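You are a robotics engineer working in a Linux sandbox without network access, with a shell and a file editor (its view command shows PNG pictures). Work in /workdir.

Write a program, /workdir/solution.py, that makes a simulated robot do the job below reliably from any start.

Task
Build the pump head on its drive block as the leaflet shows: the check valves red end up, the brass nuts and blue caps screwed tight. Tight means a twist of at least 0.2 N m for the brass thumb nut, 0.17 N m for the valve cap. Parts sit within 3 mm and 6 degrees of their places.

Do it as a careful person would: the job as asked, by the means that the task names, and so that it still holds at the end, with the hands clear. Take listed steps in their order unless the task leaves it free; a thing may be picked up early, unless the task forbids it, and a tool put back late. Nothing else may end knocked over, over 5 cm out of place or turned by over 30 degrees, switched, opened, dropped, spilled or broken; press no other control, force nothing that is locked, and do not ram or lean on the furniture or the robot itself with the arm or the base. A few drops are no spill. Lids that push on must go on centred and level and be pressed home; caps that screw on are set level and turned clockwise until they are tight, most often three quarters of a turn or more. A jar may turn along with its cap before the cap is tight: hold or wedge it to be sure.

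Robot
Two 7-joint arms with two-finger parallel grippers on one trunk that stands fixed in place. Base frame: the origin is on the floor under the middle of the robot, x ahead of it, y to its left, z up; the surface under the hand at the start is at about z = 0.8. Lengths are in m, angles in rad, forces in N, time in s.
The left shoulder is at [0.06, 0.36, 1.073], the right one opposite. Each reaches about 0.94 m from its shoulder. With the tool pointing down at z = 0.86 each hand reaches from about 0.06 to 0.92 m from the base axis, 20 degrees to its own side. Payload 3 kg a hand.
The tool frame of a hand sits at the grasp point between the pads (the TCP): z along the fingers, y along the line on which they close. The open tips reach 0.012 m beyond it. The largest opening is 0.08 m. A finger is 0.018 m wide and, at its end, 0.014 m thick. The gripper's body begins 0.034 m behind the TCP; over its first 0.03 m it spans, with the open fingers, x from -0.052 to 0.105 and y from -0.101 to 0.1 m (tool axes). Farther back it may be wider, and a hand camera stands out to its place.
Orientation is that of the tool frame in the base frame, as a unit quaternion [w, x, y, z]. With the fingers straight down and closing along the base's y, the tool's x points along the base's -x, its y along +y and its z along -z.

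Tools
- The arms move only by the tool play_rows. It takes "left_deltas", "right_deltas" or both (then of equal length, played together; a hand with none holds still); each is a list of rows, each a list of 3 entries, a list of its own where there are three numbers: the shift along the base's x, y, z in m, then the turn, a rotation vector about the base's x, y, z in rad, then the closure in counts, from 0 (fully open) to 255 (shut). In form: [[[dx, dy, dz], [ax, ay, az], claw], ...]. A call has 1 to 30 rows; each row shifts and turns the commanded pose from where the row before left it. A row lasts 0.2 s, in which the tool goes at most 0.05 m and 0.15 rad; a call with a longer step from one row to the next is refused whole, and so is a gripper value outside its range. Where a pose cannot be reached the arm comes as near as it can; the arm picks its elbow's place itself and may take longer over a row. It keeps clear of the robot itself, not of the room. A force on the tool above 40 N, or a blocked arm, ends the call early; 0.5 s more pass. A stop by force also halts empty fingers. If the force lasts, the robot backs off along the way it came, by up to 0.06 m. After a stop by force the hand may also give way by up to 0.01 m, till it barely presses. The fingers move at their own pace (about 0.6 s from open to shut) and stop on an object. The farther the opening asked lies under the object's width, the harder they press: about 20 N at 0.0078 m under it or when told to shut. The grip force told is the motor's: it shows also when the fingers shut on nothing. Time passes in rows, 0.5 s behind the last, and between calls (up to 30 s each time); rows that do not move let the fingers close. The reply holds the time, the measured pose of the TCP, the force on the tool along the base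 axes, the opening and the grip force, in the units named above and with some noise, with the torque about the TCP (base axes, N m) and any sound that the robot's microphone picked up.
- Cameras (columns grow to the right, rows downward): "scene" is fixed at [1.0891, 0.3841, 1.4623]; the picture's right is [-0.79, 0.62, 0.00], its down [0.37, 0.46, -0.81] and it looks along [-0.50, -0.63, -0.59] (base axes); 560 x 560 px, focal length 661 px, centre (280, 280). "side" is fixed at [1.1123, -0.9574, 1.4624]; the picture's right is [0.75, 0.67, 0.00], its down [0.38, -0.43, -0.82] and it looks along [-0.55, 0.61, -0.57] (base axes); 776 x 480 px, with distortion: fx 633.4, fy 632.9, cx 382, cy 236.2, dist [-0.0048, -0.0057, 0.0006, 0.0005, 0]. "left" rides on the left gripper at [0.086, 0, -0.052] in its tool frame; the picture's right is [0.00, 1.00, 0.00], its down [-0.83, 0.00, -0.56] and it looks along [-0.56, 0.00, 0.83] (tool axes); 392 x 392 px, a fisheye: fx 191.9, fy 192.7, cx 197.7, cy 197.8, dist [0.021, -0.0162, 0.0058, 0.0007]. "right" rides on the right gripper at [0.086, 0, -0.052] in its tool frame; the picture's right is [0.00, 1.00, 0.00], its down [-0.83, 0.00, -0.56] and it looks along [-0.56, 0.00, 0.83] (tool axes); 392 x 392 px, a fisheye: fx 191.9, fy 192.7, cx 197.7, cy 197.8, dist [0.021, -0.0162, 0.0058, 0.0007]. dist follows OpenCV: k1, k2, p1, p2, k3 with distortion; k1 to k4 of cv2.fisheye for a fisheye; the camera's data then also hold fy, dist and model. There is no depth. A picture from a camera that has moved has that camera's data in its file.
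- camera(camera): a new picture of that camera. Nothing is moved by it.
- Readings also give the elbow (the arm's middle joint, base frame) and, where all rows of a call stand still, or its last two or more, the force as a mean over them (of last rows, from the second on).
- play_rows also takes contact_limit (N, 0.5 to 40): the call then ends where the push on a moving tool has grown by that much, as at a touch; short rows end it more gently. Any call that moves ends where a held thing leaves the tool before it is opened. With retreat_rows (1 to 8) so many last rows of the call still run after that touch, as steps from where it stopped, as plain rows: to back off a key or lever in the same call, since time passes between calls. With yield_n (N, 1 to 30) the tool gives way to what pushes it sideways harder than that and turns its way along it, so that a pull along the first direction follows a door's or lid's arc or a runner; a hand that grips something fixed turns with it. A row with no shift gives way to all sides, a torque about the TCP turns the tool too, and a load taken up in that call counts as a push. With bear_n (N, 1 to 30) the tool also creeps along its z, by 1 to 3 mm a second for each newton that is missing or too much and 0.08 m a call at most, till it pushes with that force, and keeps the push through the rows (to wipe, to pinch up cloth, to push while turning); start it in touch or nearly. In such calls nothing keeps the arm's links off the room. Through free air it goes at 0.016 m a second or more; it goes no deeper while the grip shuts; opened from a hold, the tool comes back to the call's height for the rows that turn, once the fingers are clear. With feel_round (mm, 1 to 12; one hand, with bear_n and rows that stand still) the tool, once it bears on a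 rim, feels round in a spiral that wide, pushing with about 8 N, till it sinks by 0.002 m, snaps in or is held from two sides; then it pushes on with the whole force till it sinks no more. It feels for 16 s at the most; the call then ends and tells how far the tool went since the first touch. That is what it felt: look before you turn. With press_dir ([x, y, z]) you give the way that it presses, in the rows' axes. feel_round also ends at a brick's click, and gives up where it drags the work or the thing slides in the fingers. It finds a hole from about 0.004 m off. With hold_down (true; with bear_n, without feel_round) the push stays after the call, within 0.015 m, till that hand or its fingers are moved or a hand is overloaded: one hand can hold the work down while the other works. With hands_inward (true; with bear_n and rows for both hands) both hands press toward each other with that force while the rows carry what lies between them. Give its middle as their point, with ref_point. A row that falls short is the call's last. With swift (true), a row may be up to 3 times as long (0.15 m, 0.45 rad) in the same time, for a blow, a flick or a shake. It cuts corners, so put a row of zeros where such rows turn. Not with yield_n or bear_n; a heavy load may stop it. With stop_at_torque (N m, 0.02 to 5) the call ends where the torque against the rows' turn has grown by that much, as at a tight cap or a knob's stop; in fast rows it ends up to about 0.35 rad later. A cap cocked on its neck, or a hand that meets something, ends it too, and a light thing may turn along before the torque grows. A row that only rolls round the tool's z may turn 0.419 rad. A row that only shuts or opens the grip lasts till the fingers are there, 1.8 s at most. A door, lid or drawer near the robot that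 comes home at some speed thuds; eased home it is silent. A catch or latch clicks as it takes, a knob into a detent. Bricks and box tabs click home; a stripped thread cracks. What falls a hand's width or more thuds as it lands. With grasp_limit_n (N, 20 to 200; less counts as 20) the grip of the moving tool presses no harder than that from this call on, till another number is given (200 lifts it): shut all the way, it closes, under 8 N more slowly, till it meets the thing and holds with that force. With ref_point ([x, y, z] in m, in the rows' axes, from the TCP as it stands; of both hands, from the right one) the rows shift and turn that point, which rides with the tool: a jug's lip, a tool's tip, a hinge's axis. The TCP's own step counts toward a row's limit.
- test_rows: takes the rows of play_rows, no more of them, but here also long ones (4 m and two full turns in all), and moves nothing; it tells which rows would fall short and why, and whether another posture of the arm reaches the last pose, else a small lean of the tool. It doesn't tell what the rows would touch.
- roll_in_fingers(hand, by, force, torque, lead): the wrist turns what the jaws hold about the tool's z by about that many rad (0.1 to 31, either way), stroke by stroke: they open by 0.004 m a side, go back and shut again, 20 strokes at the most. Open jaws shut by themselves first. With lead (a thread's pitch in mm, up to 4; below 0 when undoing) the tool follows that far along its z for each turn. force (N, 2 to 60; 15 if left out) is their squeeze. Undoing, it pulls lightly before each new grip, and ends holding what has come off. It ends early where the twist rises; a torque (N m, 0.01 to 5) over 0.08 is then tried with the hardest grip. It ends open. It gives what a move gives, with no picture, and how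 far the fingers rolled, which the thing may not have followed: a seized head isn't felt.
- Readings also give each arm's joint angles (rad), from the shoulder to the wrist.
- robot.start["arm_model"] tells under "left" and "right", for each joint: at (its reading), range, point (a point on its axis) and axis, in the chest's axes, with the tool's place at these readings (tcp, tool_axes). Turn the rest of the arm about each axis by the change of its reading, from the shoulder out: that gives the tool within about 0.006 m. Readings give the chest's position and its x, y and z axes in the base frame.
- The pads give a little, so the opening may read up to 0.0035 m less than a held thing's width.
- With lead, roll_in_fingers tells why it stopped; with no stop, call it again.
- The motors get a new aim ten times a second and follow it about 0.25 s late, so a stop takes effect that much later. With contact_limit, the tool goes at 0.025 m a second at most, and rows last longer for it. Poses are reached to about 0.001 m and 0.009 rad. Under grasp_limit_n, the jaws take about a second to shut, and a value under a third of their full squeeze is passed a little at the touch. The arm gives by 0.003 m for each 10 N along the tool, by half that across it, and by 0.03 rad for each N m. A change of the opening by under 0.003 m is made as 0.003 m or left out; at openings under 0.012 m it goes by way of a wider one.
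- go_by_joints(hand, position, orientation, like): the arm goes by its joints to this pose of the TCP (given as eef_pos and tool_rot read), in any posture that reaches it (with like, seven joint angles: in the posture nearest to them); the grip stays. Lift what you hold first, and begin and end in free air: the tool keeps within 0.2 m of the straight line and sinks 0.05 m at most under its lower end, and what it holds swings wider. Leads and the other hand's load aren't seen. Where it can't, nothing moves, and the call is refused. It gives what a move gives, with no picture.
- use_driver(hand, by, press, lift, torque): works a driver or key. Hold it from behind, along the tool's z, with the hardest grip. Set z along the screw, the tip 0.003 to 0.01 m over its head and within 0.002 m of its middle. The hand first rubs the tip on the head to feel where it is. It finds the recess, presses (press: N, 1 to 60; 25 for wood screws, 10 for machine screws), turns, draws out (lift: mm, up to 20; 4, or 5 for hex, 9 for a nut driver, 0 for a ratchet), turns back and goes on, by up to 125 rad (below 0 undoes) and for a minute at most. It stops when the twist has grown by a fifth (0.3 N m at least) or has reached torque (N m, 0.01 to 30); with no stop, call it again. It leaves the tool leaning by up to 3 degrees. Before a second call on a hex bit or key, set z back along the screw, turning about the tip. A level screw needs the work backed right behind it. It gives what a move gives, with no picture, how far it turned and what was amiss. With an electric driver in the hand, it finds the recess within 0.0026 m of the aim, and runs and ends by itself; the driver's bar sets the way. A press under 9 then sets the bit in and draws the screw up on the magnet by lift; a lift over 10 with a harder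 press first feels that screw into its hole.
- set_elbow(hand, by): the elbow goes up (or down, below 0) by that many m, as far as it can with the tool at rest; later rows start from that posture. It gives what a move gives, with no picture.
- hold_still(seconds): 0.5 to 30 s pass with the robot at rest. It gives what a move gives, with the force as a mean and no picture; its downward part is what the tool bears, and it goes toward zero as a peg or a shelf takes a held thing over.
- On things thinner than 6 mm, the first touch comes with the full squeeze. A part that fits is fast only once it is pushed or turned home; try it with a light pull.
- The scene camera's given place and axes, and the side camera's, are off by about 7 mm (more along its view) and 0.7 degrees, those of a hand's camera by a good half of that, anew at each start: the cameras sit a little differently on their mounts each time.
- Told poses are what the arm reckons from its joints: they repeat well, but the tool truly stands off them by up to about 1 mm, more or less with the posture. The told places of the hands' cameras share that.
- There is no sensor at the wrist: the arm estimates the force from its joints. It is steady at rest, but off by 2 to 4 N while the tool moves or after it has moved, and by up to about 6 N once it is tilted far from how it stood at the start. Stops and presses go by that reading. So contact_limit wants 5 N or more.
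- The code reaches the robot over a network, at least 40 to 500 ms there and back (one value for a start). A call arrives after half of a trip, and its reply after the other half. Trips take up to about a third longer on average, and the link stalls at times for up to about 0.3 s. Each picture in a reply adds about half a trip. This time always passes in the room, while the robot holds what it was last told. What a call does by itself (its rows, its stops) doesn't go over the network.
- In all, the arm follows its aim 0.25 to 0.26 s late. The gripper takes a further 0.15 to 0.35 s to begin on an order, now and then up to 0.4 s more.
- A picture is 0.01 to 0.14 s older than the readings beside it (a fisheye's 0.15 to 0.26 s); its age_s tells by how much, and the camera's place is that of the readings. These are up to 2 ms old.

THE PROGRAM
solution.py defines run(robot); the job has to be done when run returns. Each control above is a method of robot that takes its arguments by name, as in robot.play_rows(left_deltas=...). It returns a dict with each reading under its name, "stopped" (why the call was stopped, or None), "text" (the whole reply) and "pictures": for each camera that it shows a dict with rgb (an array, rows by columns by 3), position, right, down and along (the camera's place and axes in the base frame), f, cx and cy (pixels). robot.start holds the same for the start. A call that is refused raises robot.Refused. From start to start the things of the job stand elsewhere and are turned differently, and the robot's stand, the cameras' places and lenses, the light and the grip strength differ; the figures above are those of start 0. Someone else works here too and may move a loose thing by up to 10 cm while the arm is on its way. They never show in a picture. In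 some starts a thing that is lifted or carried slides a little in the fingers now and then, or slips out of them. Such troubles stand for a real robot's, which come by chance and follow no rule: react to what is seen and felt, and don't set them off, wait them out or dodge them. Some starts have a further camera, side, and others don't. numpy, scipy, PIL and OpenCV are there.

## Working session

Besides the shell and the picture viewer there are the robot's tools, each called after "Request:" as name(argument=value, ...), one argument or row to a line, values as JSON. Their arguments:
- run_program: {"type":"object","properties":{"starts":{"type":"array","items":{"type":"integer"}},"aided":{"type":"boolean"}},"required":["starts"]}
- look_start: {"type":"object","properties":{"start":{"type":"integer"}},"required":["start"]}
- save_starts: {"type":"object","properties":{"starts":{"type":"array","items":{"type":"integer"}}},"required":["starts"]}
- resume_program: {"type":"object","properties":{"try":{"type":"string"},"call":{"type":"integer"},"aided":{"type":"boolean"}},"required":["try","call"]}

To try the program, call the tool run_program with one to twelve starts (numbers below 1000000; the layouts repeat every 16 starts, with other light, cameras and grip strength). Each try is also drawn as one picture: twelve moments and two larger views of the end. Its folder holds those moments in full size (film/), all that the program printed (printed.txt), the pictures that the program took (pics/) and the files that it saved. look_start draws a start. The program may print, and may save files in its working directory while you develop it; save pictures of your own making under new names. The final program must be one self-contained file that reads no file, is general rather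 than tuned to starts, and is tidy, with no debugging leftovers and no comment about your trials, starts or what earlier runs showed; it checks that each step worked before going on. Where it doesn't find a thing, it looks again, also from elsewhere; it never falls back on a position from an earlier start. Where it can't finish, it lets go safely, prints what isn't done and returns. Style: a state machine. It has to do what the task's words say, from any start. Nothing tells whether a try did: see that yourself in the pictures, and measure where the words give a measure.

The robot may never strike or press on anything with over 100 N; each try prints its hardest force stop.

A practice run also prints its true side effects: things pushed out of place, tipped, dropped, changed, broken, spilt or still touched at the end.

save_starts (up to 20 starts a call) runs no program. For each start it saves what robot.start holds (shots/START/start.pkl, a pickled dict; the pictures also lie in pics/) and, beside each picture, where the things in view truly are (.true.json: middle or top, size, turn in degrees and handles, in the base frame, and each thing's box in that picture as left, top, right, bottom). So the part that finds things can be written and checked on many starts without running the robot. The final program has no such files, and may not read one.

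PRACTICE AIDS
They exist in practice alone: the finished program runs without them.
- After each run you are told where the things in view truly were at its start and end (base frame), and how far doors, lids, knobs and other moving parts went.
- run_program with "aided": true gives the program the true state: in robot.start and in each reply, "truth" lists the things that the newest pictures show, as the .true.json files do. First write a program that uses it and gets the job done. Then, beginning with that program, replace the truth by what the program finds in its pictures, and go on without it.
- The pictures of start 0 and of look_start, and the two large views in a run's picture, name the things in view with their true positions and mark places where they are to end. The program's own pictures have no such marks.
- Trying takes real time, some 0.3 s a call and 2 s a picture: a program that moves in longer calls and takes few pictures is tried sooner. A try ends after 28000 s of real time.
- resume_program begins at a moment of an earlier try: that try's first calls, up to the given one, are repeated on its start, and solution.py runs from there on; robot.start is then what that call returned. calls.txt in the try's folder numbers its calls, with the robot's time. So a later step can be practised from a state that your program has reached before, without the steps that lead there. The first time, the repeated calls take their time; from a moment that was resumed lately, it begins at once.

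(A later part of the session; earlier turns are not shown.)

```bash
cd /workdir && sed -n 301,620p src/60_job*; cat dev/build.sh dev/ed.py dev/rec.py dev/skip.py dev/keys.py dev/dropdata.py
```

```text
        arm.settle(stance)
        view = arm.look()
        note("between", part, view)
        if support(part, [view], self.scene.things) < 0.2:
            raise Trouble(f"the {part.shape.name} is not between the fingers")
        arm.open_to(0)
        miss = apply(inverse(pose_of(stance)), arm.pose[:3, 3])
        arm.held, arm.hold = part, nudged(hold, -miss * [1, 0, 1])
        arm.rise(0.025)
        arm.hold[1, 3] = self.check_hold(arm.look())[1, 3]
        return self.carry if self.spot is None else self.set_down

    def set_down(self):
        """Puts the part down on its free spot of the bench, feeling for the touch."""
        arm, part = self.arm, self.part
        over = raised(self.holding_at(self.spot), 0.02)
        arm.travel(over, self.obstacles())
        arm.feel_toward(over_bench(arm, raised(over, -0.1), arm.opening), 0.002, 6)
        arm.release(arm.opening + PLAY)
        part.pose = upright(*part.pose[:2, 3], BENCH, yaw_of(part.pose))
        arm.rise(0.05)
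        self.tries += 1
        return self.plan

    def drag(self):
        """Draws a bar that no hand can grip toward the robot, under the finger tips."""
        part = self.part
        if part.shape not in (PLATE, HEAD):
            raise Trouble(f"no hand can get at the {part.shape.name}")
        self.use(self.nearest_arm(part.middle))
        arm = self.arm
        arm.open_wide(self.obstacles())
        cloud = self.scene.cloud(part)
        views = self.views_about(raised(drag_way(arm, part, cloud)[0], 0.06))
        if not self.scene.measure(part, views):
            return self.lose(part)
        first, *way = drag_way(arm, part, cloud)
        arm.open_to(0)
        arm.travel(raised(first, 0.015), self.obstacles())
        arm.press(12)
        sunk = arm.stance[2] - first[2]
        note("drag", first, way[-1], sunk, arm.push)
        arm.play([raised(stance, sunk) for stance in way for _ in range(2)])
        note("dragged", arm.push)
        arm.rise(0.04)
        part.pose = nudged(part.pose, (way[-1] - first)[:3])
        self.lost_at = part.middle
        self.tries += 2
        return self.search

    # States: making way for the elbow

    def leaflet_offset(self):
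        if self.leaflet_home is None:
            return 0.0
        return norm((self.scene.leaflet.pose - self.leaflet_home)[:2, 3])

    def locate_leaflet(self):
        leaflet = self.scene.leaflet
        inward = -math.copysign(1, leaflet.middle[1])
        views = [view for x, y, z in ((0.08, 0.2, -0.1), (0.08, 0.05, -0.1), (0.0, 0.2, 0.0))
                 for view in self.look_at(leaflet.middle + (x, inward * y, z), distance=0.33)]
        note("views", views)
        leaflet.pose = find_leaflet(views, around(leaflet.middle, 0.35)).pose

    def slide_leaflet(self, offset):
        """Pinches the leaflet's inner edge, and slides it along the bench to an offset from home."""
        leaflet = self.scene.leaflet
        self.use(self.nearest_arm(leaflet.middle))
        arm = self.arm
        arm.open_wide(self.obstacles())
        self.locate_leaflet()
        if self.leaflet_home is None:
            self.leaflet_home = leaflet.pose
        first, *way = leaflet_way(arm, leaflet, self.leaflet_home, offset, self.scene.cloud(leaflet))
        arm.open_to(PINCH_OPENING)
        arm.travel(backed(first, 0.05), self.obstacles())
        if arm.feel_toward(first, 0.005) < 0.004:
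            arm.open_to(0)
            hold = inverse(arm.pose) @ leaflet.pose
            note("pinch", first, arm.opening, arm.reading("force"))
            stop = arm.play(way, contact_limit=14)
            note("slid", stop, arm.opening, arm.reading("force"))
            leaflet.pose = arm.pose @ hold
            arm.open_to(PINCH_OPENING)
        arm.glide(arm.line_to(backed(arm.stance, 0.05), 0.01))
        self.locate_leaflet()
        note("leaflet at", leaflet, self.leaflet_offset())

    def move_leaflet(self):
        """Slides the leaflet aside, for the elbow can't stretch over it."""
        self.slide_leaflet(ASIDE)
        self.tries += 1
        return self.plan

    def return_leaflet(self):
        """Slides the leaflet back to where it stood."""
        self.slide_leaflet(0.0)
        self.tries += 2
        return self.choose

    # States: fitting a part

    def carry(self):
        """Brings the part over its place, and measures the place from there."""
        self.turn = next(self.ways_to_fit(self.arm.hold, 0.0), None)
        if self.turn is None:
            raise Trouble("the hand has no room at the block")
        height = max(OVERHEAD, self.fitting.entry + 0.022)
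        views = self.views_about(self.holding_at(self.place_at(height, self.turn)))
        return self.insert if self.measure_place(views) else self.lose(self.scene.block)

    def measure_place(self, views):
        """Refines the block's pose, and finds where the part's base lies within its play."""
        if not self.scene.measure(self.scene.block, views):
            return False
        base, self.offset = self.scene.all_of(self.fitting.base)[0], np.zeros(3)
        if base.fitted:
            merit, found = try_guess(base.shape, base.pose, views, self.scene.others(base), ON_BLOCK)
            place = self.place_at(self.fitting.seat)[:3, 3]
            shift = (apply(found.pose @ inverse(base.pose), place) - place) * [1, 1, 0]
            note("offset", merit, shift)
            if merit > SEEN:
                self.offset = unit(shift) * min(norm(shift), BASE_PLAY)
        return True

    def insert(self):
        """Lowers the part onto its place; where it catches on a rim, it feels for the hole."""
        arm, fitting = self.arm, self.fitting
        over, home = (self.holding_at(self.place_at(height, self.turn))
                      for height in (fitting.entry + 0.004, fitting.stop))
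        if arm.feel_toward(over, 0.005) > 0.004:
            raise Trouble("something is in the way over the block")
        arm.settle(over)
        hold = arm.hold
        view = self.look()
        note("over", self.scene.block, view)
        if arm.hold is not hold:
            self.tries += 1
            return self.carry
        arm.feel_toward(home, 0.003)
        note("insert", self.foot_height(), arm.push)
        for attempt in range(4):
            if self.foot_height() < fitting.stop + (0.0007 if fitting.pitch and not attempt else 0.0018):
                self.gaps = []
                return self.let_go
            arm.feel_round()
            note("felt", self.foot_height(), arm.push)
        raise Trouble(f"the {self.part.shape.name} does not go in")

    def let_go(self):
        """Leaves the part on its place; a threaded one gets a first turn, so that it takes hold."""
        arm, fitting, part = self.arm, self.fitting, self.part
        if fitting.pitch:
            low, _ = self.sector(arm.stance, 0.0)
            arm.roll_by(np.clip(arm.turn_to(low), -1.2, 0))
        arm.release(fitting.width + 0.009)
        self.facing = arm.stance[3]
        part.pose, part.fitted = self.place_at(fitting.stop, self.turn), True
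        part.fast = not fitting.pitch and part.shape is not LINK
        return self.inspect

    def inspect(self):
        """Checks by sight how the part sits at its place, and whether it has to go further down."""
        self.use(self.builder)
        arm, fitting, part = self.arm, self.fitting, self.part
        arm.rise(0.03)
        arm.open_wide(self.obstacles())
        over = self.place_at(fitting.seat + fitting.grip + 0.05)[:3, 3]
        views = self.views_about(stance_at(over, self.facing))
        if not self.measure_place(views):
            return self.lose(self.scene.block)
        seat = self.place_at(fitting.seat, self.turn)
        merit, found = ranked(
            try_guess(part.shape, nudged(seat, by * UP), views, self.scene.others(part), SEATED, 5.0)
            for by in np.linspace(0, max(fitting.stop - fitting.seat, 0.004), 3))[0]
        *aside, proud = (found.pose - seat)[:3, 3]
        note("seated", merit, (found.pose - seat)[:3, 3], views)
        if merit < SEEN or norm(aside) > 0.003:
            part.fitted = False
            return self.lose(part)
        if (proud > 0.002 or not part.fast) and len(self.gaps) < MOST_ROUNDS:
            part.pose = nudged(seat, proud * UP)
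            return self.screw if fitting.pitch else self.push_home
        if proud > 0.003:
            raise Trouble(f"the {part.shape.name} does not go down to its seat")
        part.pose = nudged(seat, -self.offset)
        self.steps.pop(0)
        self.part, self.tries = None, 0
        return self.choose

    def sector(self, stance, sink):
        cloud = self.scene.cloud(self.part)
        return clear_sector(self.arm, stance, sink, cloud, self.fitting.width + TURNING_PLAY)

    def screw(self):
        """Turns the part down its thread, stroke by stroke, and on against its seat."""
        arm, fitting, part = self.arm, self.fitting, self.part
        seated = self.place_at(fitting.seat + fitting.grip)[:3, 3]
        proud = max(0.0, self.foot_height() - fitting.seat)
        to_turn = math.tau * (proud / fitting.pitch + 0.7)
        low, high = self.sector(stance_at(seated + proud * UP, arm.stance[3]), proud)
        note("sector", low, high, seated, proud)
        if high - low < 0.4:
            raise Trouble(f"the hand has no room to turn the {part.shape.name}")
        while to_turn > 0:
            arm.open_to(fitting.width + TURNING_PLAY)
            arm.roll_to(stance_at(seated + proud * UP, high))
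            arm.open_to(0)
            if abs(arm.opening - fitting.width) > 0.0035:
                raise Trouble(f"the {part.shape.name} is not on its thread")
            angle = min(high - low, max(to_turn, 0.5))
            sink = min(proud, fitting.pitch * angle / math.tau)
            arm.roll_by(-angle, -sink)
            proud, to_turn = proud - sink, to_turn - angle
            note("stroke", arm.push)
        arm.open_to(fitting.width + TURNING_PLAY)
        return self.tighten

    def bear_on_top(self, yaw, force):
        """Presses the finger tips on the part's top, and notes the gap that is left to its seat."""
        arm, fitting = self.arm, self.fitting
        seated = self.place_at(fitting.seat + fitting.top + TIPS)[:3, 3]
        over = stance_at(seated + (fitting.stop - fitting.seat + 0.003) * UP, yaw)
        arm.rise(max(0.0, over[2] - arm.stance[2]))
        arm.roll_to(raised(over, arm.stance[2] - over[2]))
        arm.open_to(fitting.tips)
        arm.settle(over)
        arm.press(force)
        self.gaps.append(arm.pose[2, 3] - seated[2])
        self.part.pose = self.place_at(fitting.seat + self.gaps[-1], self.turn)

    def tighten(self):
        """Twists the part under the finger tips, which pass on more than the pads do.

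        It is tight when it takes the twist, and a whole round has brought it no lower.
        """
        arm, fitting = self.arm, self.fitting
        low, high = self.sector(arm.stance, 0.0)
        self.bear_on_top(high, 26)
        end = max(low, high - 1.4)
        felt = arm.roll_by(arm.turn_to(end), step=0.07, stop_at_torque=fitting.twist + 0.03)
        note("twist", self.gaps[-1], arm.push, felt)
        if felt:
            arm.press(26)
            arm.roll_by(arm.turn_to(end), step=0.07)
        note("twisted", arm.push)
        arm.rise(0.02)
        earlier, latest = [math.inf, *self.gaps][-2:]
        self.part.fast = felt and latest < 0.0015 and earlier - latest < 0.0003
        return self.inspect if self.part.fast or len(self.gaps) % 3 == 0 else self.screw

    def push_home(self):
        """Presses the part onto its seat."""
        self.bear_on_top(self.arm.stance[3], 32)
        note("push", self.gaps[-1], self.arm.push)
        self.part.fast = self.gaps[-1] < 0.0015
        return self.inspect

    # States: trouble, and the end

    def recover(self):
        """Gets the hand clear after a setback, puts down what it holds, and looks again."""
        for arm in self.arms:
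            arm.aim = arm.pose
        if self.builder is None:
            return self.survey
        arm = self.arm
        if arm.held and arm.grips:
            if abs(arm.opening - self.grasp.width) > 0.0035:
                # It may hang by its very top.
                top = apply(arm.hold, arm.held.shape.height * UP)
                arm.hold = nudged(arm.hold, arm.hold[:3, 2] * ((PAD * UP - top) @ arm.hold[:3, 2]))
            self.spot = self.find_spot(arm, arm.stance)
            if self.spot is None:
                raise Trouble(f"there is no room to put the {arm.held.shape.name} down")
            return self.set_down
        self.back_off()
        if self.part is None:
            return self.sweep
        self.lost_at = self.part.middle
        return self.search

    def back_off(self):
        """Lets go of what the fingers grip, and lifts the hand."""
        arm = self.arm
        arm.held = None
        if arm.grips:
            arm.open_to(arm.opening + 0.009)
        arm.rise(arm.lifted(arm.stance, min(arm.stance[2] + 0.05, HIGH))[2] - arm.stance[2])

    def finish(self):
        """Takes the hands away, and tells what is not done."""
        arm = self.arm = self.arm or self.arms[0]
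        try:
            if arm.held and arm.grips:
                arm.feel_toward(raised(arm.stance, BENCH - arm.lowest_point(arm.stance)))
            self.back_off()
            self.park(arm)
        except (Trouble, self.robot.Refused) as trouble:
            print(f"finish: {trouble}")
        for fitting, _ in self.steps:
            print(f"not done: a {fitting.shape.name} is not fitted")
        for thing in self.scene.things:
            if thing.fitted and not thing.fast:
                print(f"not done: a {thing.shape.name} was not felt to be fast")
        if not self.steps:
            print("all parts are fitted")


def run(robot):
    Job(robot).run()
#!/bin/bash
# usage: build.sh [extra files...]  -> solution.py
cd /workdir; cat src/[0-9]*.py > dev/lib.py; cat dev/lib.py "$@" > solution.py; python3 -m py_compile solution.py
def sub(path, old, new):
    s=open(path).read(); assert s.count(old)==1,(path,s.count(old),old[:60]); open(path,'w').write(s.replace(old,new))
def between(path, start, end, new):
    s=open(path).read(); a=s.index(start); b=s.index(end,a) if end else len(s); open(path,'w').write(s[:a]+new+s[b:])
H,SH,VW,FI,SC,AR,PL,J=['/workdir/src/'+n+'.py' for n in '00_head 10_shapes 20_view 30_find 35_scene 40_arm 50_plan 60_job'.split()]


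import pickle, traceback, time as _time
np.set_printoptions(precision=4, suppress=True, linewidth=160)
REC, CALLS, LOG = [], [], []
_look, _call = Arm.look, Arm.call
def _rec_call(self, control, **arguments):
    reply = _call(self, control, **arguments)
    CALLS.append(dict(side=self.side, control=control, args=arguments, aim=self.aim.copy(), pose=self.pose,
                      held=(self.held.shape.name, self.hold.copy()) if self.held else None,
                      reply={k: v for k, v in reply.items() if k not in ('pictures',)}, tag=getattr(Arm, 'tag', '')))
    if control == 'camera':
        picture = dict(reply["pictures"][self.side])
        picture['rgb'] = cv2.imencode('.png', np.ascontiguousarray(picture['rgb']), [cv2.IMWRITE_PNG_COMPRESSION, 1])[1]
        REC.append(dict(side=self.side, picture=picture, tool=self.pose, opening=self.opening, tag=getattr(Arm, 'tag', ''),
                    truth=reply.get('truth'), mount=self.mount.error.copy(), time=self.readings['time_s'], call=len(CALLS),
                    held=(self.held.shape.name, self.hold.copy()) if self.held else None,
                    q=self.reading('joint angles'), elbow=self.reading('elbow')))
    return reply
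def _rec_look(self, *a, **k):
    view = _look(self, *a, **k); view.index = len(REC) - 1
    return view
Arm.look, Arm.call = _rec_look, _rec_call
def save_rec():
    for i in range(0, len(REC), 80): pickle.dump(REC[i:i + 80], open(f'rec{i // 80}.pkl', 'wb'))
    pickle.dump(CALLS, open('calls.pkl', 'wb')); open('log.txt', 'w').write('\n'.join(LOG) + '\n')

SHAPES = {'pump drive block': BLOCK, 'wash plate': PLATE, 'pump head': HEAD, 'piston': PISTON, 'piston seal': SEAL, 'check valve': VALVE,
          'link capillary': LINK, 'brass thumb nut': NUT, 'valve cap': CAP, 'leaflet': LEAFLET, 'piston holder': PISTON_HOLDER, 'check valve holder': VALVE_HOLDER}
def true_things(lists):
    out = {}
    for L in lists:
        for t in L or []:
            if t['name'] in SHAPES:
                out[(t['name'], round(t['centre'][0], 2), round(t['centre'][1], 2))] = Thing(SHAPES[t['name']], upright(*t['centre'][:2], t['foot_top_z'][0], math.radians(t['yaw'])))
    return list(out.values())

def _truth_of(thing):
    T = [t for t in (CALLS[-1]['reply'].get('truth') or [] if CALLS else []) if SHAPES.get(t['name']) is thing.shape]
    if not T: return ''
    t = min(T, key=lambda t: norm(np.subtract(t['centre'], thing.middle)))
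    return f"<true {((np.subtract(t['centre'], thing.middle)) * 1e3).round(1)} z{t['foot_top_z'][0]} yaw{t['yaw']:.0f} tilt{t['tilt']}>"
def _fmt(x):
    if isinstance(x, Thing): return f"{x.shape.name}@{x.pose[:3, 3]}/{math.degrees(yaw_of(x.pose)):.1f}"
    if isinstance(x, Shape): return x.name
    if isinstance(x, View): return f"#{x.index}"
    if isinstance(x, Find): return f"{x.merit:.2f}{x.thing.middle[:2].round(3)}"
    if isinstance(x, list): return '[' + ' '.join(map(_fmt, x[:6])) + ']'
    if isinstance(x, float): return f'{x:.4f}'
    return str(x)
JOB = [None]
def log(*a): LOG.append(f"{len(CALLS):4d} " + ' '.join(map(_fmt, a)))
def note(kind, *a):
    j = JOB[0]
    if kind == 'measure':
        thing, found, merit, views = a
        log('  measure', thing.shape, ((found.pose - thing.pose)[:3, 3] * 1e3).round(1), f'merit {merit:.2f}', views[-4:], _truth_of(found))
    elif kind == 'hold':
        kept, views = a
        log('  hold', ((kept.pose - j.arm.hold)[:3, 3] * 1e3).round(2), f'sup {support(kept, views):.2f}', f'w {j.arm.opening}', views, _truth_of(j.part))
    elif kind == 'slide':
        merit, slid, kept, views = a
        log('    slide', f'{merit:.2f}', ((slid.middle - kept.middle) * 1e3).round(1), np.degrees(turn_between(kept.pose, slid.pose)).round(1))
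    elif kind in ('between', 'over'):
        log('  ' + kind, f'sup {support(a[0], [a[1]], j.scene.things):.2f}', a[1], _truth_of(a[0]))
    elif kind == 'calibrate':
        log('  calibrate', *a, [(m.error * 1e3).round(1) for m in {v.mount for v in a[2]}], _truth_of(a[1]))
    else: log('  ' + kind, *a, _truth_of(j.part) if j.part else '')
_print = print
def print(*a, **k): log('!!', *a); _print(len(CALLS), *a, **k)
def _wrap(name):
    f = getattr(Job, name)
    def g(self):
        Arm.tag = name; JOB[0] = self
        extra = ''
        if name in ('approach', 'set_down') and self.grasp: extra = f"{self.grasp.arm.side} {self.grasp.stance.round(3)} spot {None if self.spot is None else self.spot[:2, 3].round(3)}"
        log(name.upper(), f"t{self.arms[0].readings['time_s']:.0f}", self.part or '', extra)
        return f(self)
    g.__name__ = name; setattr(Job, name, g)
for _n in STATES if 'STATES' in globals() else [n for n in 'survey calibrate sweep search plan approach pick set_down drag carry insert screw tighten let_go push_home inspect recover finish move_leaflet return_leaflet review stand_up'.split() if hasattr(Job, n)]: _wrap(_n)
_run = run
def run(robot):
    try:
        _run(robot)
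    finally:
        save_rec()

_choose = Job.choose
def choose(self):
    while self.steps and not self.arm.held and not (self.part and self.part.fitted):
        self.fitting, self.x = self.steps[0]
        if self.loose_parts() and self.tries < 9: break
        print('DEV skip', self.fitting.shape.name); self.steps.pop(0); self.part, self.tries = None, 0
    return _choose(self)
Job.choose = choose

KEYS = [[0.19, 0.222, 0.091, 0.099, -0.175, 0.082], [0.264, -0.19, 0.096, 0.147, -0.468, 0.117], [0.361, -0.096, 0.093, 0.007, -0.269, -0.009], [0.562, -0.084, 0.086, -0.005, -0.346, -0.002]]

DATA_KEYS = KEYS
def _key(robot): return np.array(list(robot.start['left_joint angles'][:3]) + list(robot.start['right_joint angles'][:3]))
_run2 = run
def run(robot):
    if min(norm(_key(robot) - k) for k in DATA_KEYS) < 0.01:
        rng = np.random.default_rng(int(abs(_key(robot).sum()) * 1e4))
        def drop(self):
            arm, part = self.arm, self.part
            by = rng.uniform(0.03, 0.09)
            shift = unit((self.scene.block.middle - part.middle) * [1, 1, 0]) * rng.uniform(0, 0.04) * (rng.random() < 0.5)
            goal = raised(arm.stance, by); goal[:3] += shift
            if arm.spare_reach(goal) > 0.002: arm.glide([raised(arm.stance, by * k / 3) for k in (1, 2, 3)] + between(raised(arm.stance, by), goal))
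            arm.release(FULL_OPENING)
            centre = np.append(part.middle[:2], BENCH)
            self.scene.things.remove(part)
            Arm.tag = 'dropped'
            views = self.look_at(centre, distance=0.2)
            for angle in np.arange(4) * math.pi / 2: views += self.look_at(centre + 0.08 * heading(angle), distance=0.2)
            log('DROPPED', part, views, _truth_of(part))
            import pickle
            pickle.dump(dict(views=[v.index for v in views], centre=centre, name=part.shape.name,
                             things=[(t.shape.name, t.pose) for t in self.scene.things]), open(f'drop{len(self.steps):02d}.pkl', 'wb'))
            T = [t for t in CALLS[-1]['reply'].get('truth') or [] if SHAPES.get(t['name']) is part.shape
                 and all(norm(np.subtract(t['centre'], o.middle)) > 0.008 for o in self.scene.all_of(part.shape))]
            for t in T:
                r = 0.03 if part.shape in (PISTON, LINK) else 0.07 if part.shape in (PLATE, HEAD) else 0.012
                self.scene.things.append(Thing(Shape('junk', [Rod(0, r, 0, 0.015)]), upright(*t['centre'][:2], t['centre'][2] - 0.005)))
            self.steps.pop(0); self.part, self.tries = None, 0
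            return self.choose
        Job.carry = Job.set_down = drop
        Job.direct_grasp = lambda self, part, cloud, slants, gap: next((g for a in self.arms for g in grasps(a, part, self.fitting, cloud, NEAR_PLUMB, gap)), None)
        Job.find_spot = lambda self, arm, start: np.eye(4)
        Job.drag = Job.move_leaflet = lambda self: (setattr(self, 'tries', 10), self.choose)[1]
        Scene.missing_ = Scene.missing
    _run2(robot)
```

```bash
cd /workdir && cat dev/data.py dev/v1.py dev/calls.py dev/mock.py dev/blind.py dev/plans.py; ls runs/026_start13 runs/026_start3; df -h /workdir | tail -1
```

```text
import sys,pickle,glob,json,cv2,numpy as np,math
sys.path.insert(0,'/workdir/dev')
from lib import *
from show import grid
import lib; lib.note=lambda *a: None
np.set_printoptions(precision=4,suppress=True,linewidth=170)
SHAPES = {'pump drive block': BLOCK, 'wash plate': PLATE, 'pump head': HEAD, 'piston': PISTON, 'piston seal': SEAL, 'check valve': VALVE,
          'link capillary': LINK, 'brass thumb nut': NUT, 'valve cap': CAP, 'leaflet': LEAFLET, 'piston holder': PISTON_HOLDER, 'check valve holder': VALVE_HOLDER}
def true_things(lists):
    out = {}
    for L in lists:
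        for t in L or []:
            if t['name'] in SHAPES:
                out[(t['name'], round(t['centre'][0], 2), round(t['centre'][1], 2))] = Thing(SHAPES[t['name']], upright(*t['centre'][:2], t['foot_top_z'][0], math.radians(t['yaw'])))
    return list(out.values())
def records(folder):
    R=[r for f in sorted(glob.glob(folder+'/rec*.pkl')) for r in pickle.load(open(f,'rb'))]
    return R
def view_of(r,mount=None):
    p=dict(r['picture'])
    if p['rgb'].ndim<3: p['rgb']=cv2.imdecode(p['rgb'],cv2.IMREAD_COLOR)
    if mount is None: mount=Mount(); mount.correct(r['mount'])
    v=View(p,mount,r['tool'],r['opening']); v.tag=r['tag']; v.side=r['side']; v.rec=r; return v
def load(folder):
    R=records(folder); M={'left':Mount(),'right':Mount()}
    V=[]
    for i,r in enumerate(R):
        v=view_of(r,M[r['side']]); v.index=i; V.append(v)
    return V,true_things([r['truth'] for r in R]),M
def bgr(v): return np.clip((v.picture.pixels*v.picture.gains)[...,::-1],0,255).astype(np.uint8).copy()
def draw(v,things,k=1,col=(0,0,255),im=None):
    if im is None: im=cv2.resize(bgr(v),None,fx=k,fy=k,interpolation=cv2.INTER_CUBIC)
    for t in things:
        P=apply(t.pose,t.shape.outline(apply(inverse(t.pose),v.eye))[0]); P=P[v.shows(P)]
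        for u in (v.project(P)+.5)*k-.5: cv2.circle(im,(int(round(u[0]*4)),int(round(u[1]*4))),2,col,-1,shift=2)
    return im
def crop(v,things,centre,half=50,k=4,**kw):
    u=v.project(centre); x,y=[int(np.clip(c-half,0,392-2*half)) for c in u]
    return draw(v,things,k,**kw)[y*k:(y+2*half)*k,x*k:(x+2*half)*k]
def calibrated(folder):
    V,T,M=load(folder); B=[t for t in T if t.shape is BLOCK][0]
    for side in M:
        b=Thing(BLOCK,B.pose.copy()); vs=[v for v in V if v.side==side and v.tag=='cal']; others=[t for t in T if t is not B]
        fit([b],vs,reach=9,blockers=others,calibrate=True); fit([b],vs,reach=3,blockers=others,calibrate=True)
    return V,T,M
FOLDERS=[f[:-8] for f in sorted(glob.glob('/workdir/runs/00[789]_start*/rec.pkl'))]
import sys; sys.path.insert(0,'/workdir/dev')
from data import *
ims=[]
for a in sys.argv[1:]:
    run,idx=a.split(':'); R=records('/workdir/runs/'+run)
    for i in map(int,idx.split(',')):
        im=cv2.resize(bgr(view_of(R[i])),None,fx=1.25,fy=1.25); cv2.putText(im,f'{run[4:]} {i}',(5,15),0,.5,(0,255,255),1); ims.append(im)
while len(ims)%3: ims.append(ims[0]*0)
cv2.imwrite('/workdir/v/a.png',np.vstack([np.hstack(ims[i:i+3]) for i in range(0,len(ims),3)]))
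import sys; sys.path.insert(0,'/workdir/dev')
from data import *
np.set_printoptions(precision=3,suppress=True,linewidth=200)
C=pickle.load(open(sys.argv[1]+'/calls.pkl','rb')); a,b=int(sys.argv[2]),int(sys.argv[3]) if len(sys.argv)>3 else None
for i,c in list(enumerate(C))[a:b]:
    r=c['reply']; s=c['side']
    if c['control']=='camera': print(i,'look',c['tag']); continue
    if s+'_force' not in r: print(i,c['control'],r['text'][:200]); continue
    rows=c['args'].get(s+'_deltas',[])
    print(i,c['control'][:4],s[0],len(rows),{k:v for k,v in c['args'].items() if 'deltas' not in k and k!='hand'} or '',f"t{r['time_s']:.0f}",stance_of(c['pose']),'miss',((c['pose'][:3,3]-c['aim'][:3,3])*1e3).round(1),'F',r[s+'_force'],'w',r[s+'_grip_width'],'q',np.round(r[s+'_joint angles'],2) if len(sys.argv)>4 else '',(r['stopped'] or '')[:90])
"""kinematic stand-in for the robot, to catch plain bugs before a real run"""
import pickle, json, glob, numpy as np, sys
from scipy.spatial.transform import Rotation as Rot
class Mock:
    class Refused(Exception): pass
    def __init__(s,n):
        s.start=pickle.load(open(f'/workdir/shots/{n}/start.pkl','rb'))
        s.start['truth']=[t for f in glob.glob(f'/workdir/shots/{n}/pics/*.true.json') for t in json.load(open(f))['things']]
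        s.r={k:v for k,v in s.start.items() if k not in('pictures','arm_model','truth')}; s.calls=0; s.job=None
    def play_rows(s,**k):
        s.calls+=1
        if s.calls>2200: raise TimeoutError
        for h in('left','right'):
            rows=k.get(h+'_deltas')
            if not rows: continue
            assert 1<=len(rows)<=30; json.dumps(k)
            p=np.array(s.r[h+'_eef_pos']); R=Rot.from_quat(np.roll(s.r[h+'_tool_rot'],-1))
            for d,a,c in rows:
                assert np.linalg.norm(d)<=.05 and (np.linalg.norm(a)<=.15 or np.linalg.norm(a)<=.41 and np.linalg.norm(a[:2])<.02),(d,a)
                p=p+d; R=Rot.from_rotvec(a)*R
            s.r[h+'_eef_pos']=p.tolist(); s.r[h+'_tool_rot']=np.roll(R.as_quat(),1).tolist(); s.r[h+'_grip_width']=.08*(1-c/255); s.r['time_s']+=.2*len(rows)+.7
            j=s.job(); s.r[h+'_gripper_force']=0
            if c==255 and j.part and j.grasp and j.steps: s.r[h+'_grip_width']=j.grasp.width; s.r[h+'_gripper_force']=20
            s.r[h+'_force']=[0,0,40 if sys._getframe(4).f_code.co_name=='press' else 0]
            if s.r[h+'_force'][2]: s.r[h+'_eef_pos'][2]-=.006
        return dict(s.r,pictures={},text='',stopped='the torque' if 'stop_at_torque' in k else None)
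    def set_elbow(s,**k): return dict(s.r,pictures={},text='')
    def roll_in_fingers(s,**k): return dict(s.r,pictures={},text='')
    def test_rows(s,**k): return dict(text='every row is in reach')
    def hold_still(s,**k): return dict(s.r,pictures={},text='')
    def camera(s,camera):
        s.calls+=1; p=dict(s.start['pictures'][camera]); p['rgb']=p['rgb']*0
        R0=Rot.from_quat(np.roll(s.start[camera+'_tool_rot'],-1)); R=Rot.from_quat(np.roll(s.r[camera+'_tool_rot'],-1))*R0.inv()
        p['position']=R.apply(np.subtract(p['position'],s.start[camera+'_eef_pos']))+s.r[camera+'_eef_pos']
        for k in('right','down','along'): p[k]=R.apply(p[k])
        return dict(pictures={camera:p},stopped=None,text='',truth=s.start['truth'])
if __name__=='__main__':
    import runpy,time,os
    os.makedirs('/tmp/mock',exist_ok=True); os.chdir('/tmp/mock')
    g=runpy.run_path('/workdir/solution.py')
    for n in map(int,sys.argv[1:]):
        m=Mock(n); t=time.time(); g['run'](m); print(n,'calls',m.calls,'sim',round(m.r['time_s']),'cpu',round(time.time()-t,1),len(g['REC'])); g['REC'].clear()
"""mock run of the motion logic: vision always agrees"""
import sys,os,time,io,contextlib,importlib.util,numpy as np
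sys.path.insert(0,'/workdir/dev'); from mock import Mock
os.makedirs('/tmp/mock',exist_ok=True); os.chdir('/tmp/mock')
spec=importlib.util.spec_from_file_location('sol','/workdir/solution.py'); S=importlib.util.module_from_spec(spec); spec.loader.exec_module(S)
S.fit=lambda *a,**k:None; S.support=S.rating=lambda *a,**k:1.0; S.Job.check_hold=lambda s,v:s.arm.hold; S.save_rec=lambda:None
S.Scene.measure=lambda *a,**k:True; S.Scene.calibrate=lambda *a,**k:True; S.Scene.take_stock=S.Scene.check_stock=lambda *a,**k:None
S.find_leaflet=lambda v,a:S.JOB[0].scene.leaflet
S.note=lambda k,*a: S.log('  ',k,*a) if k=='sector' else None
for n in map(int,sys.argv[1:]):
    m=Mock(n); m.job=lambda:S.JOB[0]; t=time.time(); out=io.StringIO()
    def landmarks(s,views):
        s.things=S.true_things([m.start['truth']])
        if not s.all_of(S.LEAFLET): s.things.append(S.Thing(S.LEAFLET,S.upright(.974,.408,.8,-1.57)))
    S.Scene.find_landmarks=landmarks
    with contextlib.redirect_stdout(out):
        try: S.run(m)
        except TimeoutError: print('TIMEOUT')
    L=out.getvalue().splitlines()
    print(n,'calls',m.calls,'sim',round(m.r['time_s']),'cpu',round(time.time()-t,1),'pics',len(S.REC),'setdowns',sum('SET_DOWN' in l for l in S.LOG),'sectors',[round(float(l.split()[3])-float(l.split()[2]),1) for l in S.LOG if 'sector' in l])
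    for l in L[:7]: print('    ',l[:170],flush=True)
    open(f'/tmp/mock/log{n}.txt','w').write('\n'.join(S.LOG))
    S.REC.clear(); S.CALLS.clear(); S.LOG.clear()
"""plans every part of a layout on its own, and the routes for it"""
import sys,os,time,importlib.util,numpy as np,math
sys.path.insert(0,'/workdir/dev'); from mock import Mock
spec=importlib.util.spec_from_file_location('sol','/workdir/solution.py'); S=importlib.util.module_from_spec(spec); spec.loader.exec_module(S)
S.note=lambda *a:None
def setup(n):
    m=Mock(n%16); j=S.Job(m); j.scene.things=S.true_things([m.start['truth']]); j.arm=j.arms[0]
    if not j.scene.all_of(S.LEAFLET): j.scene.things.append(S.Thing(S.LEAFLET,S.upright(.974,.408,.8,-1.57)))
    j.builder=j.nearest_arm(j.scene.block.middle)
    return j
def plan_all(j,limit=99):
    out=[]
    while j.steps:
        j.part=None; j.choose(); t=time.time(); st=j.plan(); t=time.time()-t; g=j.grasp; p=j.part
        r=min(S.norm((p.middle-a.shoulder)[:2]) for a in j.arms); name=f"{p.shape.name.split()[-1]}({p.middle[0]:.2f},{p.middle[1]:.2f},r{r:.2f})"+(f' {t:.0f}s' if t>2 else '')
        if st.__name__=='move_leaflet':
            L=j.scene.leaflet; j.leaflet_home=L.pose; arm=j.nearest_arm(L.middle)
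            try: w=S.leaflet_way(arm,L,L.pose,S.ASIDE,j.scene.cloud(L)); out.append(f"LEAFLET for {name} {w[0].round(2)}")
            except S.Trouble as e: out.append(f'**{e}')
            L.pose=S.leaflet_track(L.pose,S.ASIDE); continue
        if st.__name__!='approach': out.append(f"**{name} {st.__name__}"+('(nospot)' if g else ''))
        elif j.spot is not None: out.append(f"{name} {g.arm.side[0]} l{g.stance[4]:.2f}"+(f" ROLL{g.stance[5]:.2f}" if g.stance[5] else '')+f"->({j.spot[0,3]:.2f},{j.spot[1,3]:.2f})")
        elif g.stance[4]: out.append(f"{name} direct l{g.stance[4]:.2f}")
        p.pose=j.place_at(j.fitting.seat); p.fitted=True; j.steps.pop(0)
    if j.leaflet_home is not None:
        L=j.scene.leaflet
        try: w=S.leaflet_way(j.nearest_arm(L.middle),L,j.leaflet_home,0,j.scene.cloud(L)); out.append(f"BACK {w[0].round(2)}")
        except S.Trouble as e: out.append(f'**back {e}')
    return out
if __name__=='__main__':
  for n in map(int,sys.argv[1:]):
    j=setup(n); t0=time.time(); out=plan_all(j)
    print(n,f'{time.time()-t0:.0f}s','; '.join(out),flush=True)
runs/026_start13:
calls.pkl
calls.txt
film
film.png
log.txt
pics
printed.txt
rec0.pkl
rec1.pkl
rec2.pkl
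rec3.pkl
solution.py

runs/026_start3:
calls.pkl
calls.txt
drop01.pkl
drop02.pkl
drop03.pkl
drop04.pkl
drop05.pkl
drop08.pkl
drop10.pkl
drop12.pkl
drop13.pkl
film
film.png
log.txt
pics
printed.txt
rec0.pkl
rec1.pkl
rec2.pkl
rec3.pkl
solution.py
/dev/vda        252G  3.6G   78G   5% /
```

View /workdir/start0/pics/000_scene.png

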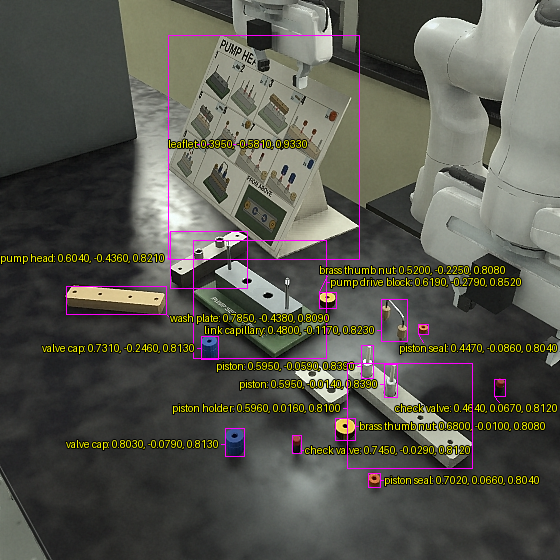

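```bash
cd /workdir && export OMP_NUM_THREADS=1; grep -n "TIGHTEN" runs/026_start5/log.txt | head -20; grep -n "!!" runs/026_start5/log.txt; cat runs/026_start5/printed.txt | tail -20
```

```text
216: 429 TIGHTEN t790 brass thumb nut@[ 0.6698 -0.1972  0.9021]/15.1 
223: 462 TIGHTEN t838 brass thumb nut@[ 0.6698 -0.1972  0.896 ]/15.1 
238: 514 TIGHTEN t924 brass thumb nut@[ 0.6682 -0.1979  0.8961]/14.5 
292: 671 TIGHTEN t1190 brass thumb nut@[ 0.6699 -0.0626  0.9018]/-31.0 
299: 702 TIGHTEN t1237 brass thumb nut@[ 0.6699 -0.0626  0.896 ]/-31.0 
401: 910 TIGHTEN t1577 valve cap@[ 0.6685 -0.1552  0.9084]/14.0 
408: 942 TIGHTEN t1624 valve cap@[ 0.6685 -0.1552  0.9039]/14.0 
459:1072 TIGHTEN t1842 valve cap@[ 0.6694 -0.1049  0.9085]/-76.2 
466:1104 TIGHTEN t1890 valve cap@[ 0.6694 -0.1049  0.9039]/-76.2 
225: 484 !! tighten: the right wrist did not get round (stopped in row 12 (right hand): the force on the tool passed its limit at 43 N (the readings are from after the stop); the commanded pose is now the measured one)
514:1222 !! all parts are fitted
484 tighten: the right wrist did not get round (stopped in row 12 (right hand): the force on the tool passed its limit at 43 N (the readings are from after the stop); the commanded pose is now the measured one)
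1222 all parts are fitted
```

```bash
cd /workdir && export OMP_NUM_THREADS=1; python3 dev/calls.py runs/026_start5 428 486 | cut -c1-190; sed -n 205,245p runs/026_start5/log.txt | cut -c1-170
```

```text
428 play r 1  t790 [ 0.669 -0.199  0.912 -1.122 -0.003  0.001] miss [-0.6 -2.1  0.5] F [-0.6, 1.6, -1.8] w 0.0325 q  
429 play r 4  t791 [ 0.67  -0.198  0.934 -1.122 -0.003  0.001] miss [ 0.1 -0.5 22.2] F [-1.3, 1.2, -2.6] w 0.0325 q  
430 play r 2  t792 [ 0.67  -0.198  0.935 -0.603 -0.002 -0.001] miss [ 0.2 -1.   0.8] F [-2.3, 1.4, -2.4] w 0.0325 q  
431 play r 1  t793 [ 0.669 -0.197  0.933 -0.595 -0.002 -0.001] miss [-1.   1.4 -1.3] F [-1.9, 0.2, -2.8] w 0.0325 q  
432 play r 1  t795 [ 0.669 -0.197  0.933 -0.595 -0.002 -0.001] miss [-0.7  0.3 -0.4] F [-2.0, 0.2, -2.9] w 0.0155 q  
433 play r 1  t796 [ 0.669 -0.197  0.933 -0.595 -0.002 -0.001] miss [-0.7  0.3 -0.4] F [-2.0, 0.2, -2.9] w 0.0155 q  
434 play r 2  t797 [ 0.67  -0.197  0.934 -0.595 -0.002 -0.001] miss [1.2 0.4 0.9] F [-2.4, 1.1, -2.2] w 0.0155 q  
435 play r 2  t798 [ 0.67  -0.197  0.933 -0.599 -0.    -0.   ] miss [-0.6 -0.3 -0.9] F [-3.3, 1.1, -2.0] w 0.0155 q  
436 play r 1  t799 [ 0.67  -0.197  0.93  -0.599 -0.    -0.   ] miss [ 0.  -0.  -3.7] F [-3.1, 0.8, -0.9] w 0.0155 q  
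437 play r 1  t800 [ 0.67  -0.197  0.926 -0.599 -0.    -0.   ] miss [ 0. -0. -4.] F [-2.6, 0.7, 0.2] w 0.0155 q  
438 play r 1  t801 [ 0.67  -0.197  0.925 -0.599 -0.    -0.   ] miss [ 0.   0.3 -1.5] F [-3.8, 0.2, 3.4] w 0.0158 q  
439 play r 1  t802 [ 0.67  -0.197  0.925 -0.599  0.002  0.001] miss [0.  0.4 2.1] F [-6.5, -0.9, 11.3] w 0.0158 q  
440 play r 1  t803 [ 0.67  -0.197  0.925 -0.599  0.002  0.001] miss [0.1 0.4 5.7] F [-8.6, -1.6, 17.3] w 0.0158 q  
441 play r 1  t804 [ 0.67  -0.197  0.925 -0.599  0.003 -0.003] miss [0.1 0.5 9.4] F [-10.6, -2.2, 22.7] w 0.0161 q  
442 play r 1  t806 [ 0.67  -0.197  0.925 -0.599  0.003 -0.003] miss [ 0.1  0.5 12. ] F [-11.1, -2.5, 24.8] w 0.0161 q  
443 play r 20 {'stop_at_torque': 0.23} t810 [ 0.672 -0.202  0.925 -1.418  0.001 -0.002] miss [ 2.4 -5.  13.1] F [-1.4, 2.0, -1.2] w 0.0155 q  stopped in row 13 (right hand): the torque grew 
444 play r 1  t811 [ 0.673 -0.203  0.925 -1.421  0.002  0.001] miss [ 0.7 -0.3  0.1] F [-3.5, 1.3, 5.5] w 0.0161 q  
445 play r 1  t812 [ 0.673 -0.203  0.925 -1.421  0.     0.   ] miss [ 0.9 -0.3  3.7] F [-5.4, 0.6, 11.5] w 0.0164 q  
446 play r 1  t814 [ 0.673 -0.203  0.925 -1.421  0.002  0.001] miss [ 1.  -0.3  7.4] F [-5.3, -0.9, 18.1] w 0.0167 q  
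447 play r 1  t814 [ 0.673 -0.202  0.925 -1.421  0.     0.   ] miss [ 1.1 -0.2 11. ] F [-6.9, -1.3, 22.3] w 0.017 q  
448 play r 1  t816 [ 0.673 -0.202  0.925 -1.421  0.     0.   ] miss [ 1.1 -0.2 13.4] F [-7.9, -1.4, 24.0] w 0.017 q  
449 play r 9  t818 [ 0.673 -0.207  0.925 -1.989 -0.001 -0.002] miss [ 1.2 -5.2 14.2] F [-9.4, -8.7, 26.0] w 0.0164 q  
450 play r 4  t820 [ 0.673 -0.202  0.93  -1.994 -0.001 -0.002] miss [ 0.5 -0.2 19.3] F [-1.6, 2.4, -1.2] w 0.0155 q  
451 play r 1  t821 [ 0.673 -0.202  0.93  -1.994 -0.001 -0.002] miss [ 0.6 -0.2 -0.6] F [-1.5, 2.5, -1.3] w 0.0325 q  
452 play r 4  t823 [ 0.672 -0.202  0.93  -0.584  0.006 -0.005] miss [ 0.3  0.3 -0.2] F [-0.6, 3.4, -1.0] w 0.0325 q  
453 play r 2  t824 [ 0.67  -0.198  0.911 -0.593  0.002 -0.001] miss [ -1.8   4.6 -19.2] F [-0.6, 4.1, 0.9] w 0.0325 q  
454 play r 1  t826 [ 0.669 -0.199  0.912 -0.595  0.004 -0.005] miss [-0.3 -1.5 -0.4] F [-2.3, 2.1, 0.2] w 0.0254 q  
455 play r 9  t828 [ 0.671 -0.199  0.912  2.684 -0.     0.   ] miss [ 0.9 -2.2 -0.3] F [-1.3, 1.4, -1.4] w 0.0251 q  
456 play r 1  t830 [ 0.67  -0.198  0.912  2.692  0.002  0.   ] miss [ 0.3 -0.6  0.1] F [0.2, 3.4, -1.7] w 0.0329 q  
457 play r 9  t832 [ 0.67  -0.198  0.912 -0.59   0.003  0.003] miss [ 0.2 -0.6 -0.2] F [-1.5, 2.9, -2.3] w 0.0329 q  
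458 play r 1  t834 [ 0.67  -0.198  0.912 -0.597  0.001  0.004] miss [ 0.  -0.3 -0.2] F [-1.3, 3.0, -2.4] w 0.0329 q  
459 play r 1  t835 [ 0.669 -0.199  0.911 -0.597 -0.     0.   ] miss [-0.6 -1.5 -0.6] F [-3.2, 0.9, -2.3] w 0.0254 q  
460 play r 4  t836 [ 0.669 -0.197  0.911 -1.988  0.     0.   ] miss [-0.9  0.3 -1.2] F [-5.0, 0.2, -1.9] w 0.0251 q  
461 play r 1  t838 [ 0.67  -0.198  0.912 -1.989  0.     0.   ] miss [ 0.2 -0.4 -0. ] F [-2.8, 0.7, -2.0] w 0.0332 q  
462 play r 4  t840 [ 0.67  -0.198  0.933 -1.989  0.     0.   ] miss [ 0.6 -0.6 21.5] F [-2.1, 1.5, -2.3] w 0.0332 q  
463 play r 4  t841 [ 0.67  -0.197  0.933 -0.587  0.005 -0.003] miss [ 0.4  0.2 -0.4] F [-1.0, 2.0, -3.1] w 0.0332 q  
464 play r 1  t842 [ 0.67  -0.197  0.933 -0.595  0.005 -0.003] miss [ 0.5 -0.2 -0.6] F [-1.0, 2.4, -3.2] w 0.0332 q  
465 play r 1  t844 [ 0.67  -0.197  0.933 -0.595  0.005 -0.003] miss [ 0.5 -0.2 -0.6] F [-1.0, 2.5, -3.2] w 0.0161 q  
466 play r 1  t845 [ 0.67  -0.197  0.933 -0.595  0.005 -0.003] miss [ 0.5 -0.2 -0.6] F [-1.0, 2.5, -3.2] w 0.0161 q  
467 play r 2  t846 [ 0.669 -0.198  0.934 -0.593 -0.004  0.005] miss [-0.9 -0.2  0.3] F [-1.8, 2.7, -1.7] w 0.0161 q  
468 play r 2  t847 [ 0.67  -0.197  0.934 -0.593 -0.001 -0.002] miss [0.7 0.  0.4] F [-1.8, 1.9, -2.6] w 0.0161 q  
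469 play r 1  t848 [ 0.67  -0.197  0.93  -0.593 -0.001 -0.002] miss [ 0.2  0.1 -3.4] F [-2.3, 2.1, -1.4] w 0.0161 q  
470 play r 1  t849 [ 0.67  -0.197  0.927 -0.593 -0.001 -0.002] miss [ 0.4  0.3 -3.3] F [-2.0, 2.9, -1.9] w 0.0161 q  
471 play r 1  t850 [ 0.67  -0.197  0.925 -0.593 -0.001 -0.002] miss [ 0.6  0.2 -1.6] F [-4.0, 2.2, 2.7] w 0.0158 q  
472 play r 1  t851 [ 0.67  -0.197  0.925 -0.593  0.001 -0.002] miss [0.7 0.3 2. ] F [-5.6, 1.6, 8.2] w 0.0158 q  
473 play r 1  t852 [ 0.671 -0.197  0.925 -0.593  0.001 -0.002] miss [0.8 0.4 5.6] F [-8.6, 0.8, 16.1] w 0.0161 q  
474 play r 1  t853 [ 0.671 -0.197  0.925 -0.593 -0.001 -0.004] miss [0.8 0.4 9.3] F [-10.3, 0.0, 21.6] w 0.0161 q  
475 play r 1  t854 [ 0.671 -0.197  0.925 -0.593 -0.001 -0.004] miss [ 0.8  0.4 12.3] F [-11.0, -0.4, 23.5] w 0.0161 q  
476 play r 1  t855 [ 0.671 -0.197  0.925 -0.593  0.001 -0.004] miss [ 0.8  0.4 13.6] F [-11.0, -0.5, 24.7] w 0.0161 q  
477 play r 20 {'stop_at_torque': 0.23} t858 [ 0.673 -0.199  0.925 -0.981  0.004  0.   ] miss [ 2.8 -2.2 14.5] F [-0.7, 1.7, -2.3] w 0.0161 q  stopped in row 7 (right hand): the torque grew b
478 play r 1  t859 [ 0.673 -0.2    0.925 -0.983  0.004  0.   ] miss [ 0.6 -0.4  0. ] F [-3.2, 0.6, 5.4] w 0.0164 q  
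479 play r 1  t860 [ 0.673 -0.2    0.925 -0.983  0.004  0.   ] miss [ 0.8 -0.3  3.6] F [-4.9, -0.2, 10.9] w 0.017 q  
480 play r 1  t861 [ 0.673 -0.2    0.925 -0.983  0.004  0.   ] miss [ 0.9 -0.2  7.3] F [-7.5, -1.2, 18.4] w 0.017 q  
481 play r 1  t862 [ 0.673 -0.2    0.925 -0.983  0.004  0.   ] miss [ 0.9 -0.2 10.9] F [-9.1, -1.8, 22.3] w 0.017 q  
482 play r 1  t863 [ 0.674 -0.2    0.925 -0.983  0.004 -0.003] miss [ 1.  -0.1 13.2] F [-9.6, -2.0, 24.2] w 0.0174 q  
483 play r 15  t866 [ 0.674 -0.206  0.925 -1.692  0.01  -0.004] miss [ 1.7 -6.4 14.4] F [1.2, 1.5, 2.3] w 0.0282 q  stopped in row 12 (right hand): the force on the tool passed its limit at 
484 play r 6  t868 [ 0.674 -0.206  0.975 -1.695  0.011 -0.002] miss [-0.4 -0.3 49.6] F [-0.7, 1.0, -1.6] w 0.0164 q  
485 play r 1  t870 [ 0.674 -0.206  0.975 -1.695  0.011 -0.002] miss [-0.4 -0.2 -0.6] F [-0.7, 1.1, -1.6] w 0.0797 q  
 378   stroke -1.3000 <true [ 0.2 -0.8 -2.6] z0.899 yaw-10 tilt0>
 383   stroke -0.8000 <true [ 0.2 -0.8 -3.6] z0.899 yaw178 tilt0>
 388   stroke -0.7000 <true [ 0.2 -0.8 -3.6] z0.898 yaw6 tilt0>
 393   stroke -1.2000 <true [ 0.2 -0.8 -4.6] z0.898 yaw-163 tilt0>
 398   stroke 1.0000 <true [ 0.2 -0.8 -4.6] z0.897 yaw25 tilt0>
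 403   stroke 0.3000 <true [ 0.2 -0.8 -4.6] z0.897 yaw-146 tilt0>
 408   stroke -0.3000 <true [ 0.2 -0.8 -5.6] z0.897 yaw42 tilt0>
 413   stroke -0.7000 <true [ 0.2 -0.8 -5.6] z0.896 yaw-130 tilt0>
 418   stroke -0.6000 <true [ 0.2 -0.8 -6.6] z0.896 yaw177 tilt0>
 423   stroke 0.3000 <true [-0.8 -0.8 -6.6] z0.896 yaw176 tilt0>
 428   stroke 0.5000 <true [-0.8 -1.8 -6.6] z0.896 yaw176 tilt0>
 429 TIGHTEN t790 brass thumb nut@[ 0.6698 -0.1972  0.9021]/15.1 
 444   twist -0.0000 -1.2000 True <true [-0.8 -0.8 -0.5] z0.896 yaw173 tilt0>
 450   twisted 26.0000 <true [-0.8 -0.8 -0.5] z0.896 yaw168 tilt0>
 451 SCREW t820 brass thumb nut@[ 0.6698 -0.1972  0.896 ]/15.1 
 451   sector -3.5950 -0.5950 [ 0.6698 -0.1972  0.912 ] 0.0000 <true [-0.8 -0.8 -0.5] z0.896 yaw168 tilt0>
 456   stroke -1.4000 <true [-0.8 -1.8 -0.5] z0.896 yaw167 tilt0>
 461   stroke -1.9000 <true [-1.8 -1.8 -0.5] z0.896 yaw167 tilt0>
 462 TIGHTEN t838 brass thumb nut@[ 0.6698 -0.1972  0.896 ]/15.1 
 478   twist -0.0001 -2.3000 True <true [-1.8 -1.8 -0.4] z0.896 yaw166 tilt0>
 484 !! tighten: the right wrist did not get round (stopped in row 12 (right hand): the force on the tool passed its limit at 43 N (the readings are from after the stop);
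 484 RECOVER t866 brass thumb nut@[ 0.6698 -0.1972  0.8959]/15.1 
 485 SEARCH t868 brass thumb nut@[ 0.6698 -0.1972  0.8959]/15.1 
 496   measure drive block [-0.7 -0.4  0.5] merit 0.74 [#126 #127 #128 #129] <true [ 0.1 -1.3 -1. ] z0.8 yaw89 tilt0>
 496   measure valve cap [ 0.   0.5 -0.4] merit 0.76 [#126 #127 #128 #129] <true [ 0.1 -1.4  0.4] z0.8 yaw-4 tilt0>
 496   measure check valve [-0.   0.2 -0.4] merit 0.74 [#126 #127 #128 #129] <true [ 0.3 -1.5  0.4] z0.8 yaw150 tilt0>
 496 INSPECT t887 brass thumb nut@[ 0.6682 -0.1977  0.8959]/14.4 
 503   measure drive block [-0.2 -0.1 -0.1] merit 0.71 [#130 #131 #132] <true [ 0.2 -1.1 -0.4] z0.8 yaw89 tilt0>
 503   seated 0.7662 [ 0.0003 -0.0001  0.0001] [#130 #131 #132] <true [-0.2 -1.1 -0.4] z0.896 yaw164 tilt0>
 503 SCREW t902 brass thumb nut@[ 0.6682 -0.1979  0.8961]/14.5 
 503   sector 2.6877 5.6877 [ 0.6682 -0.1979  0.912 ] 0.0001 <true [-0.2 -1.1 -0.6] z0.896 yaw164 tilt0>
 508   stroke -1.5000 <true [-0.2 -1.1 -0.6] z0.896 yaw163 tilt0>
 513   stroke -1.9000 <true [-1.2 -1.1 -0.6] z0.896 yaw163 tilt0>
 514 TIGHTEN t924 brass thumb nut@[ 0.6682 -0.1979  0.8961]/14.5 
 530   twist -0.0003 1.7000 True <true [-1.2 -1.1 -0.2] z0.896 yaw162 tilt0>
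 535   twisted 24.3000 <true [-1.2 -1.1 -0.2] z0.896 yaw159 tilt0>
 536 INSPECT t954 brass thumb nut@[ 0.6682 -0.1979  0.8957]/14.5 
 544   measure drive block [-0.5 -0.1 -0.3] merit 0.67 [#133 #134 #135] <true [ 0.5 -1.  -0.2] z0.8 yaw89 tilt0>
 544   seated 0.7611 [ 0.0002 -0.0002  0.0002] [#133 #134 #135] <true [-0.4 -1.  -0.2] z0.896 yaw159 tilt0>
 544 PLAN t967  
 544 APPROACH t967 brass thumb nut@[ 0.7736 -0.0039  0.8   ]/0.0 right [ 0.773 -0.005  0.816  4.189 -0.2    0.   ] spot [0.56 0.02]
```

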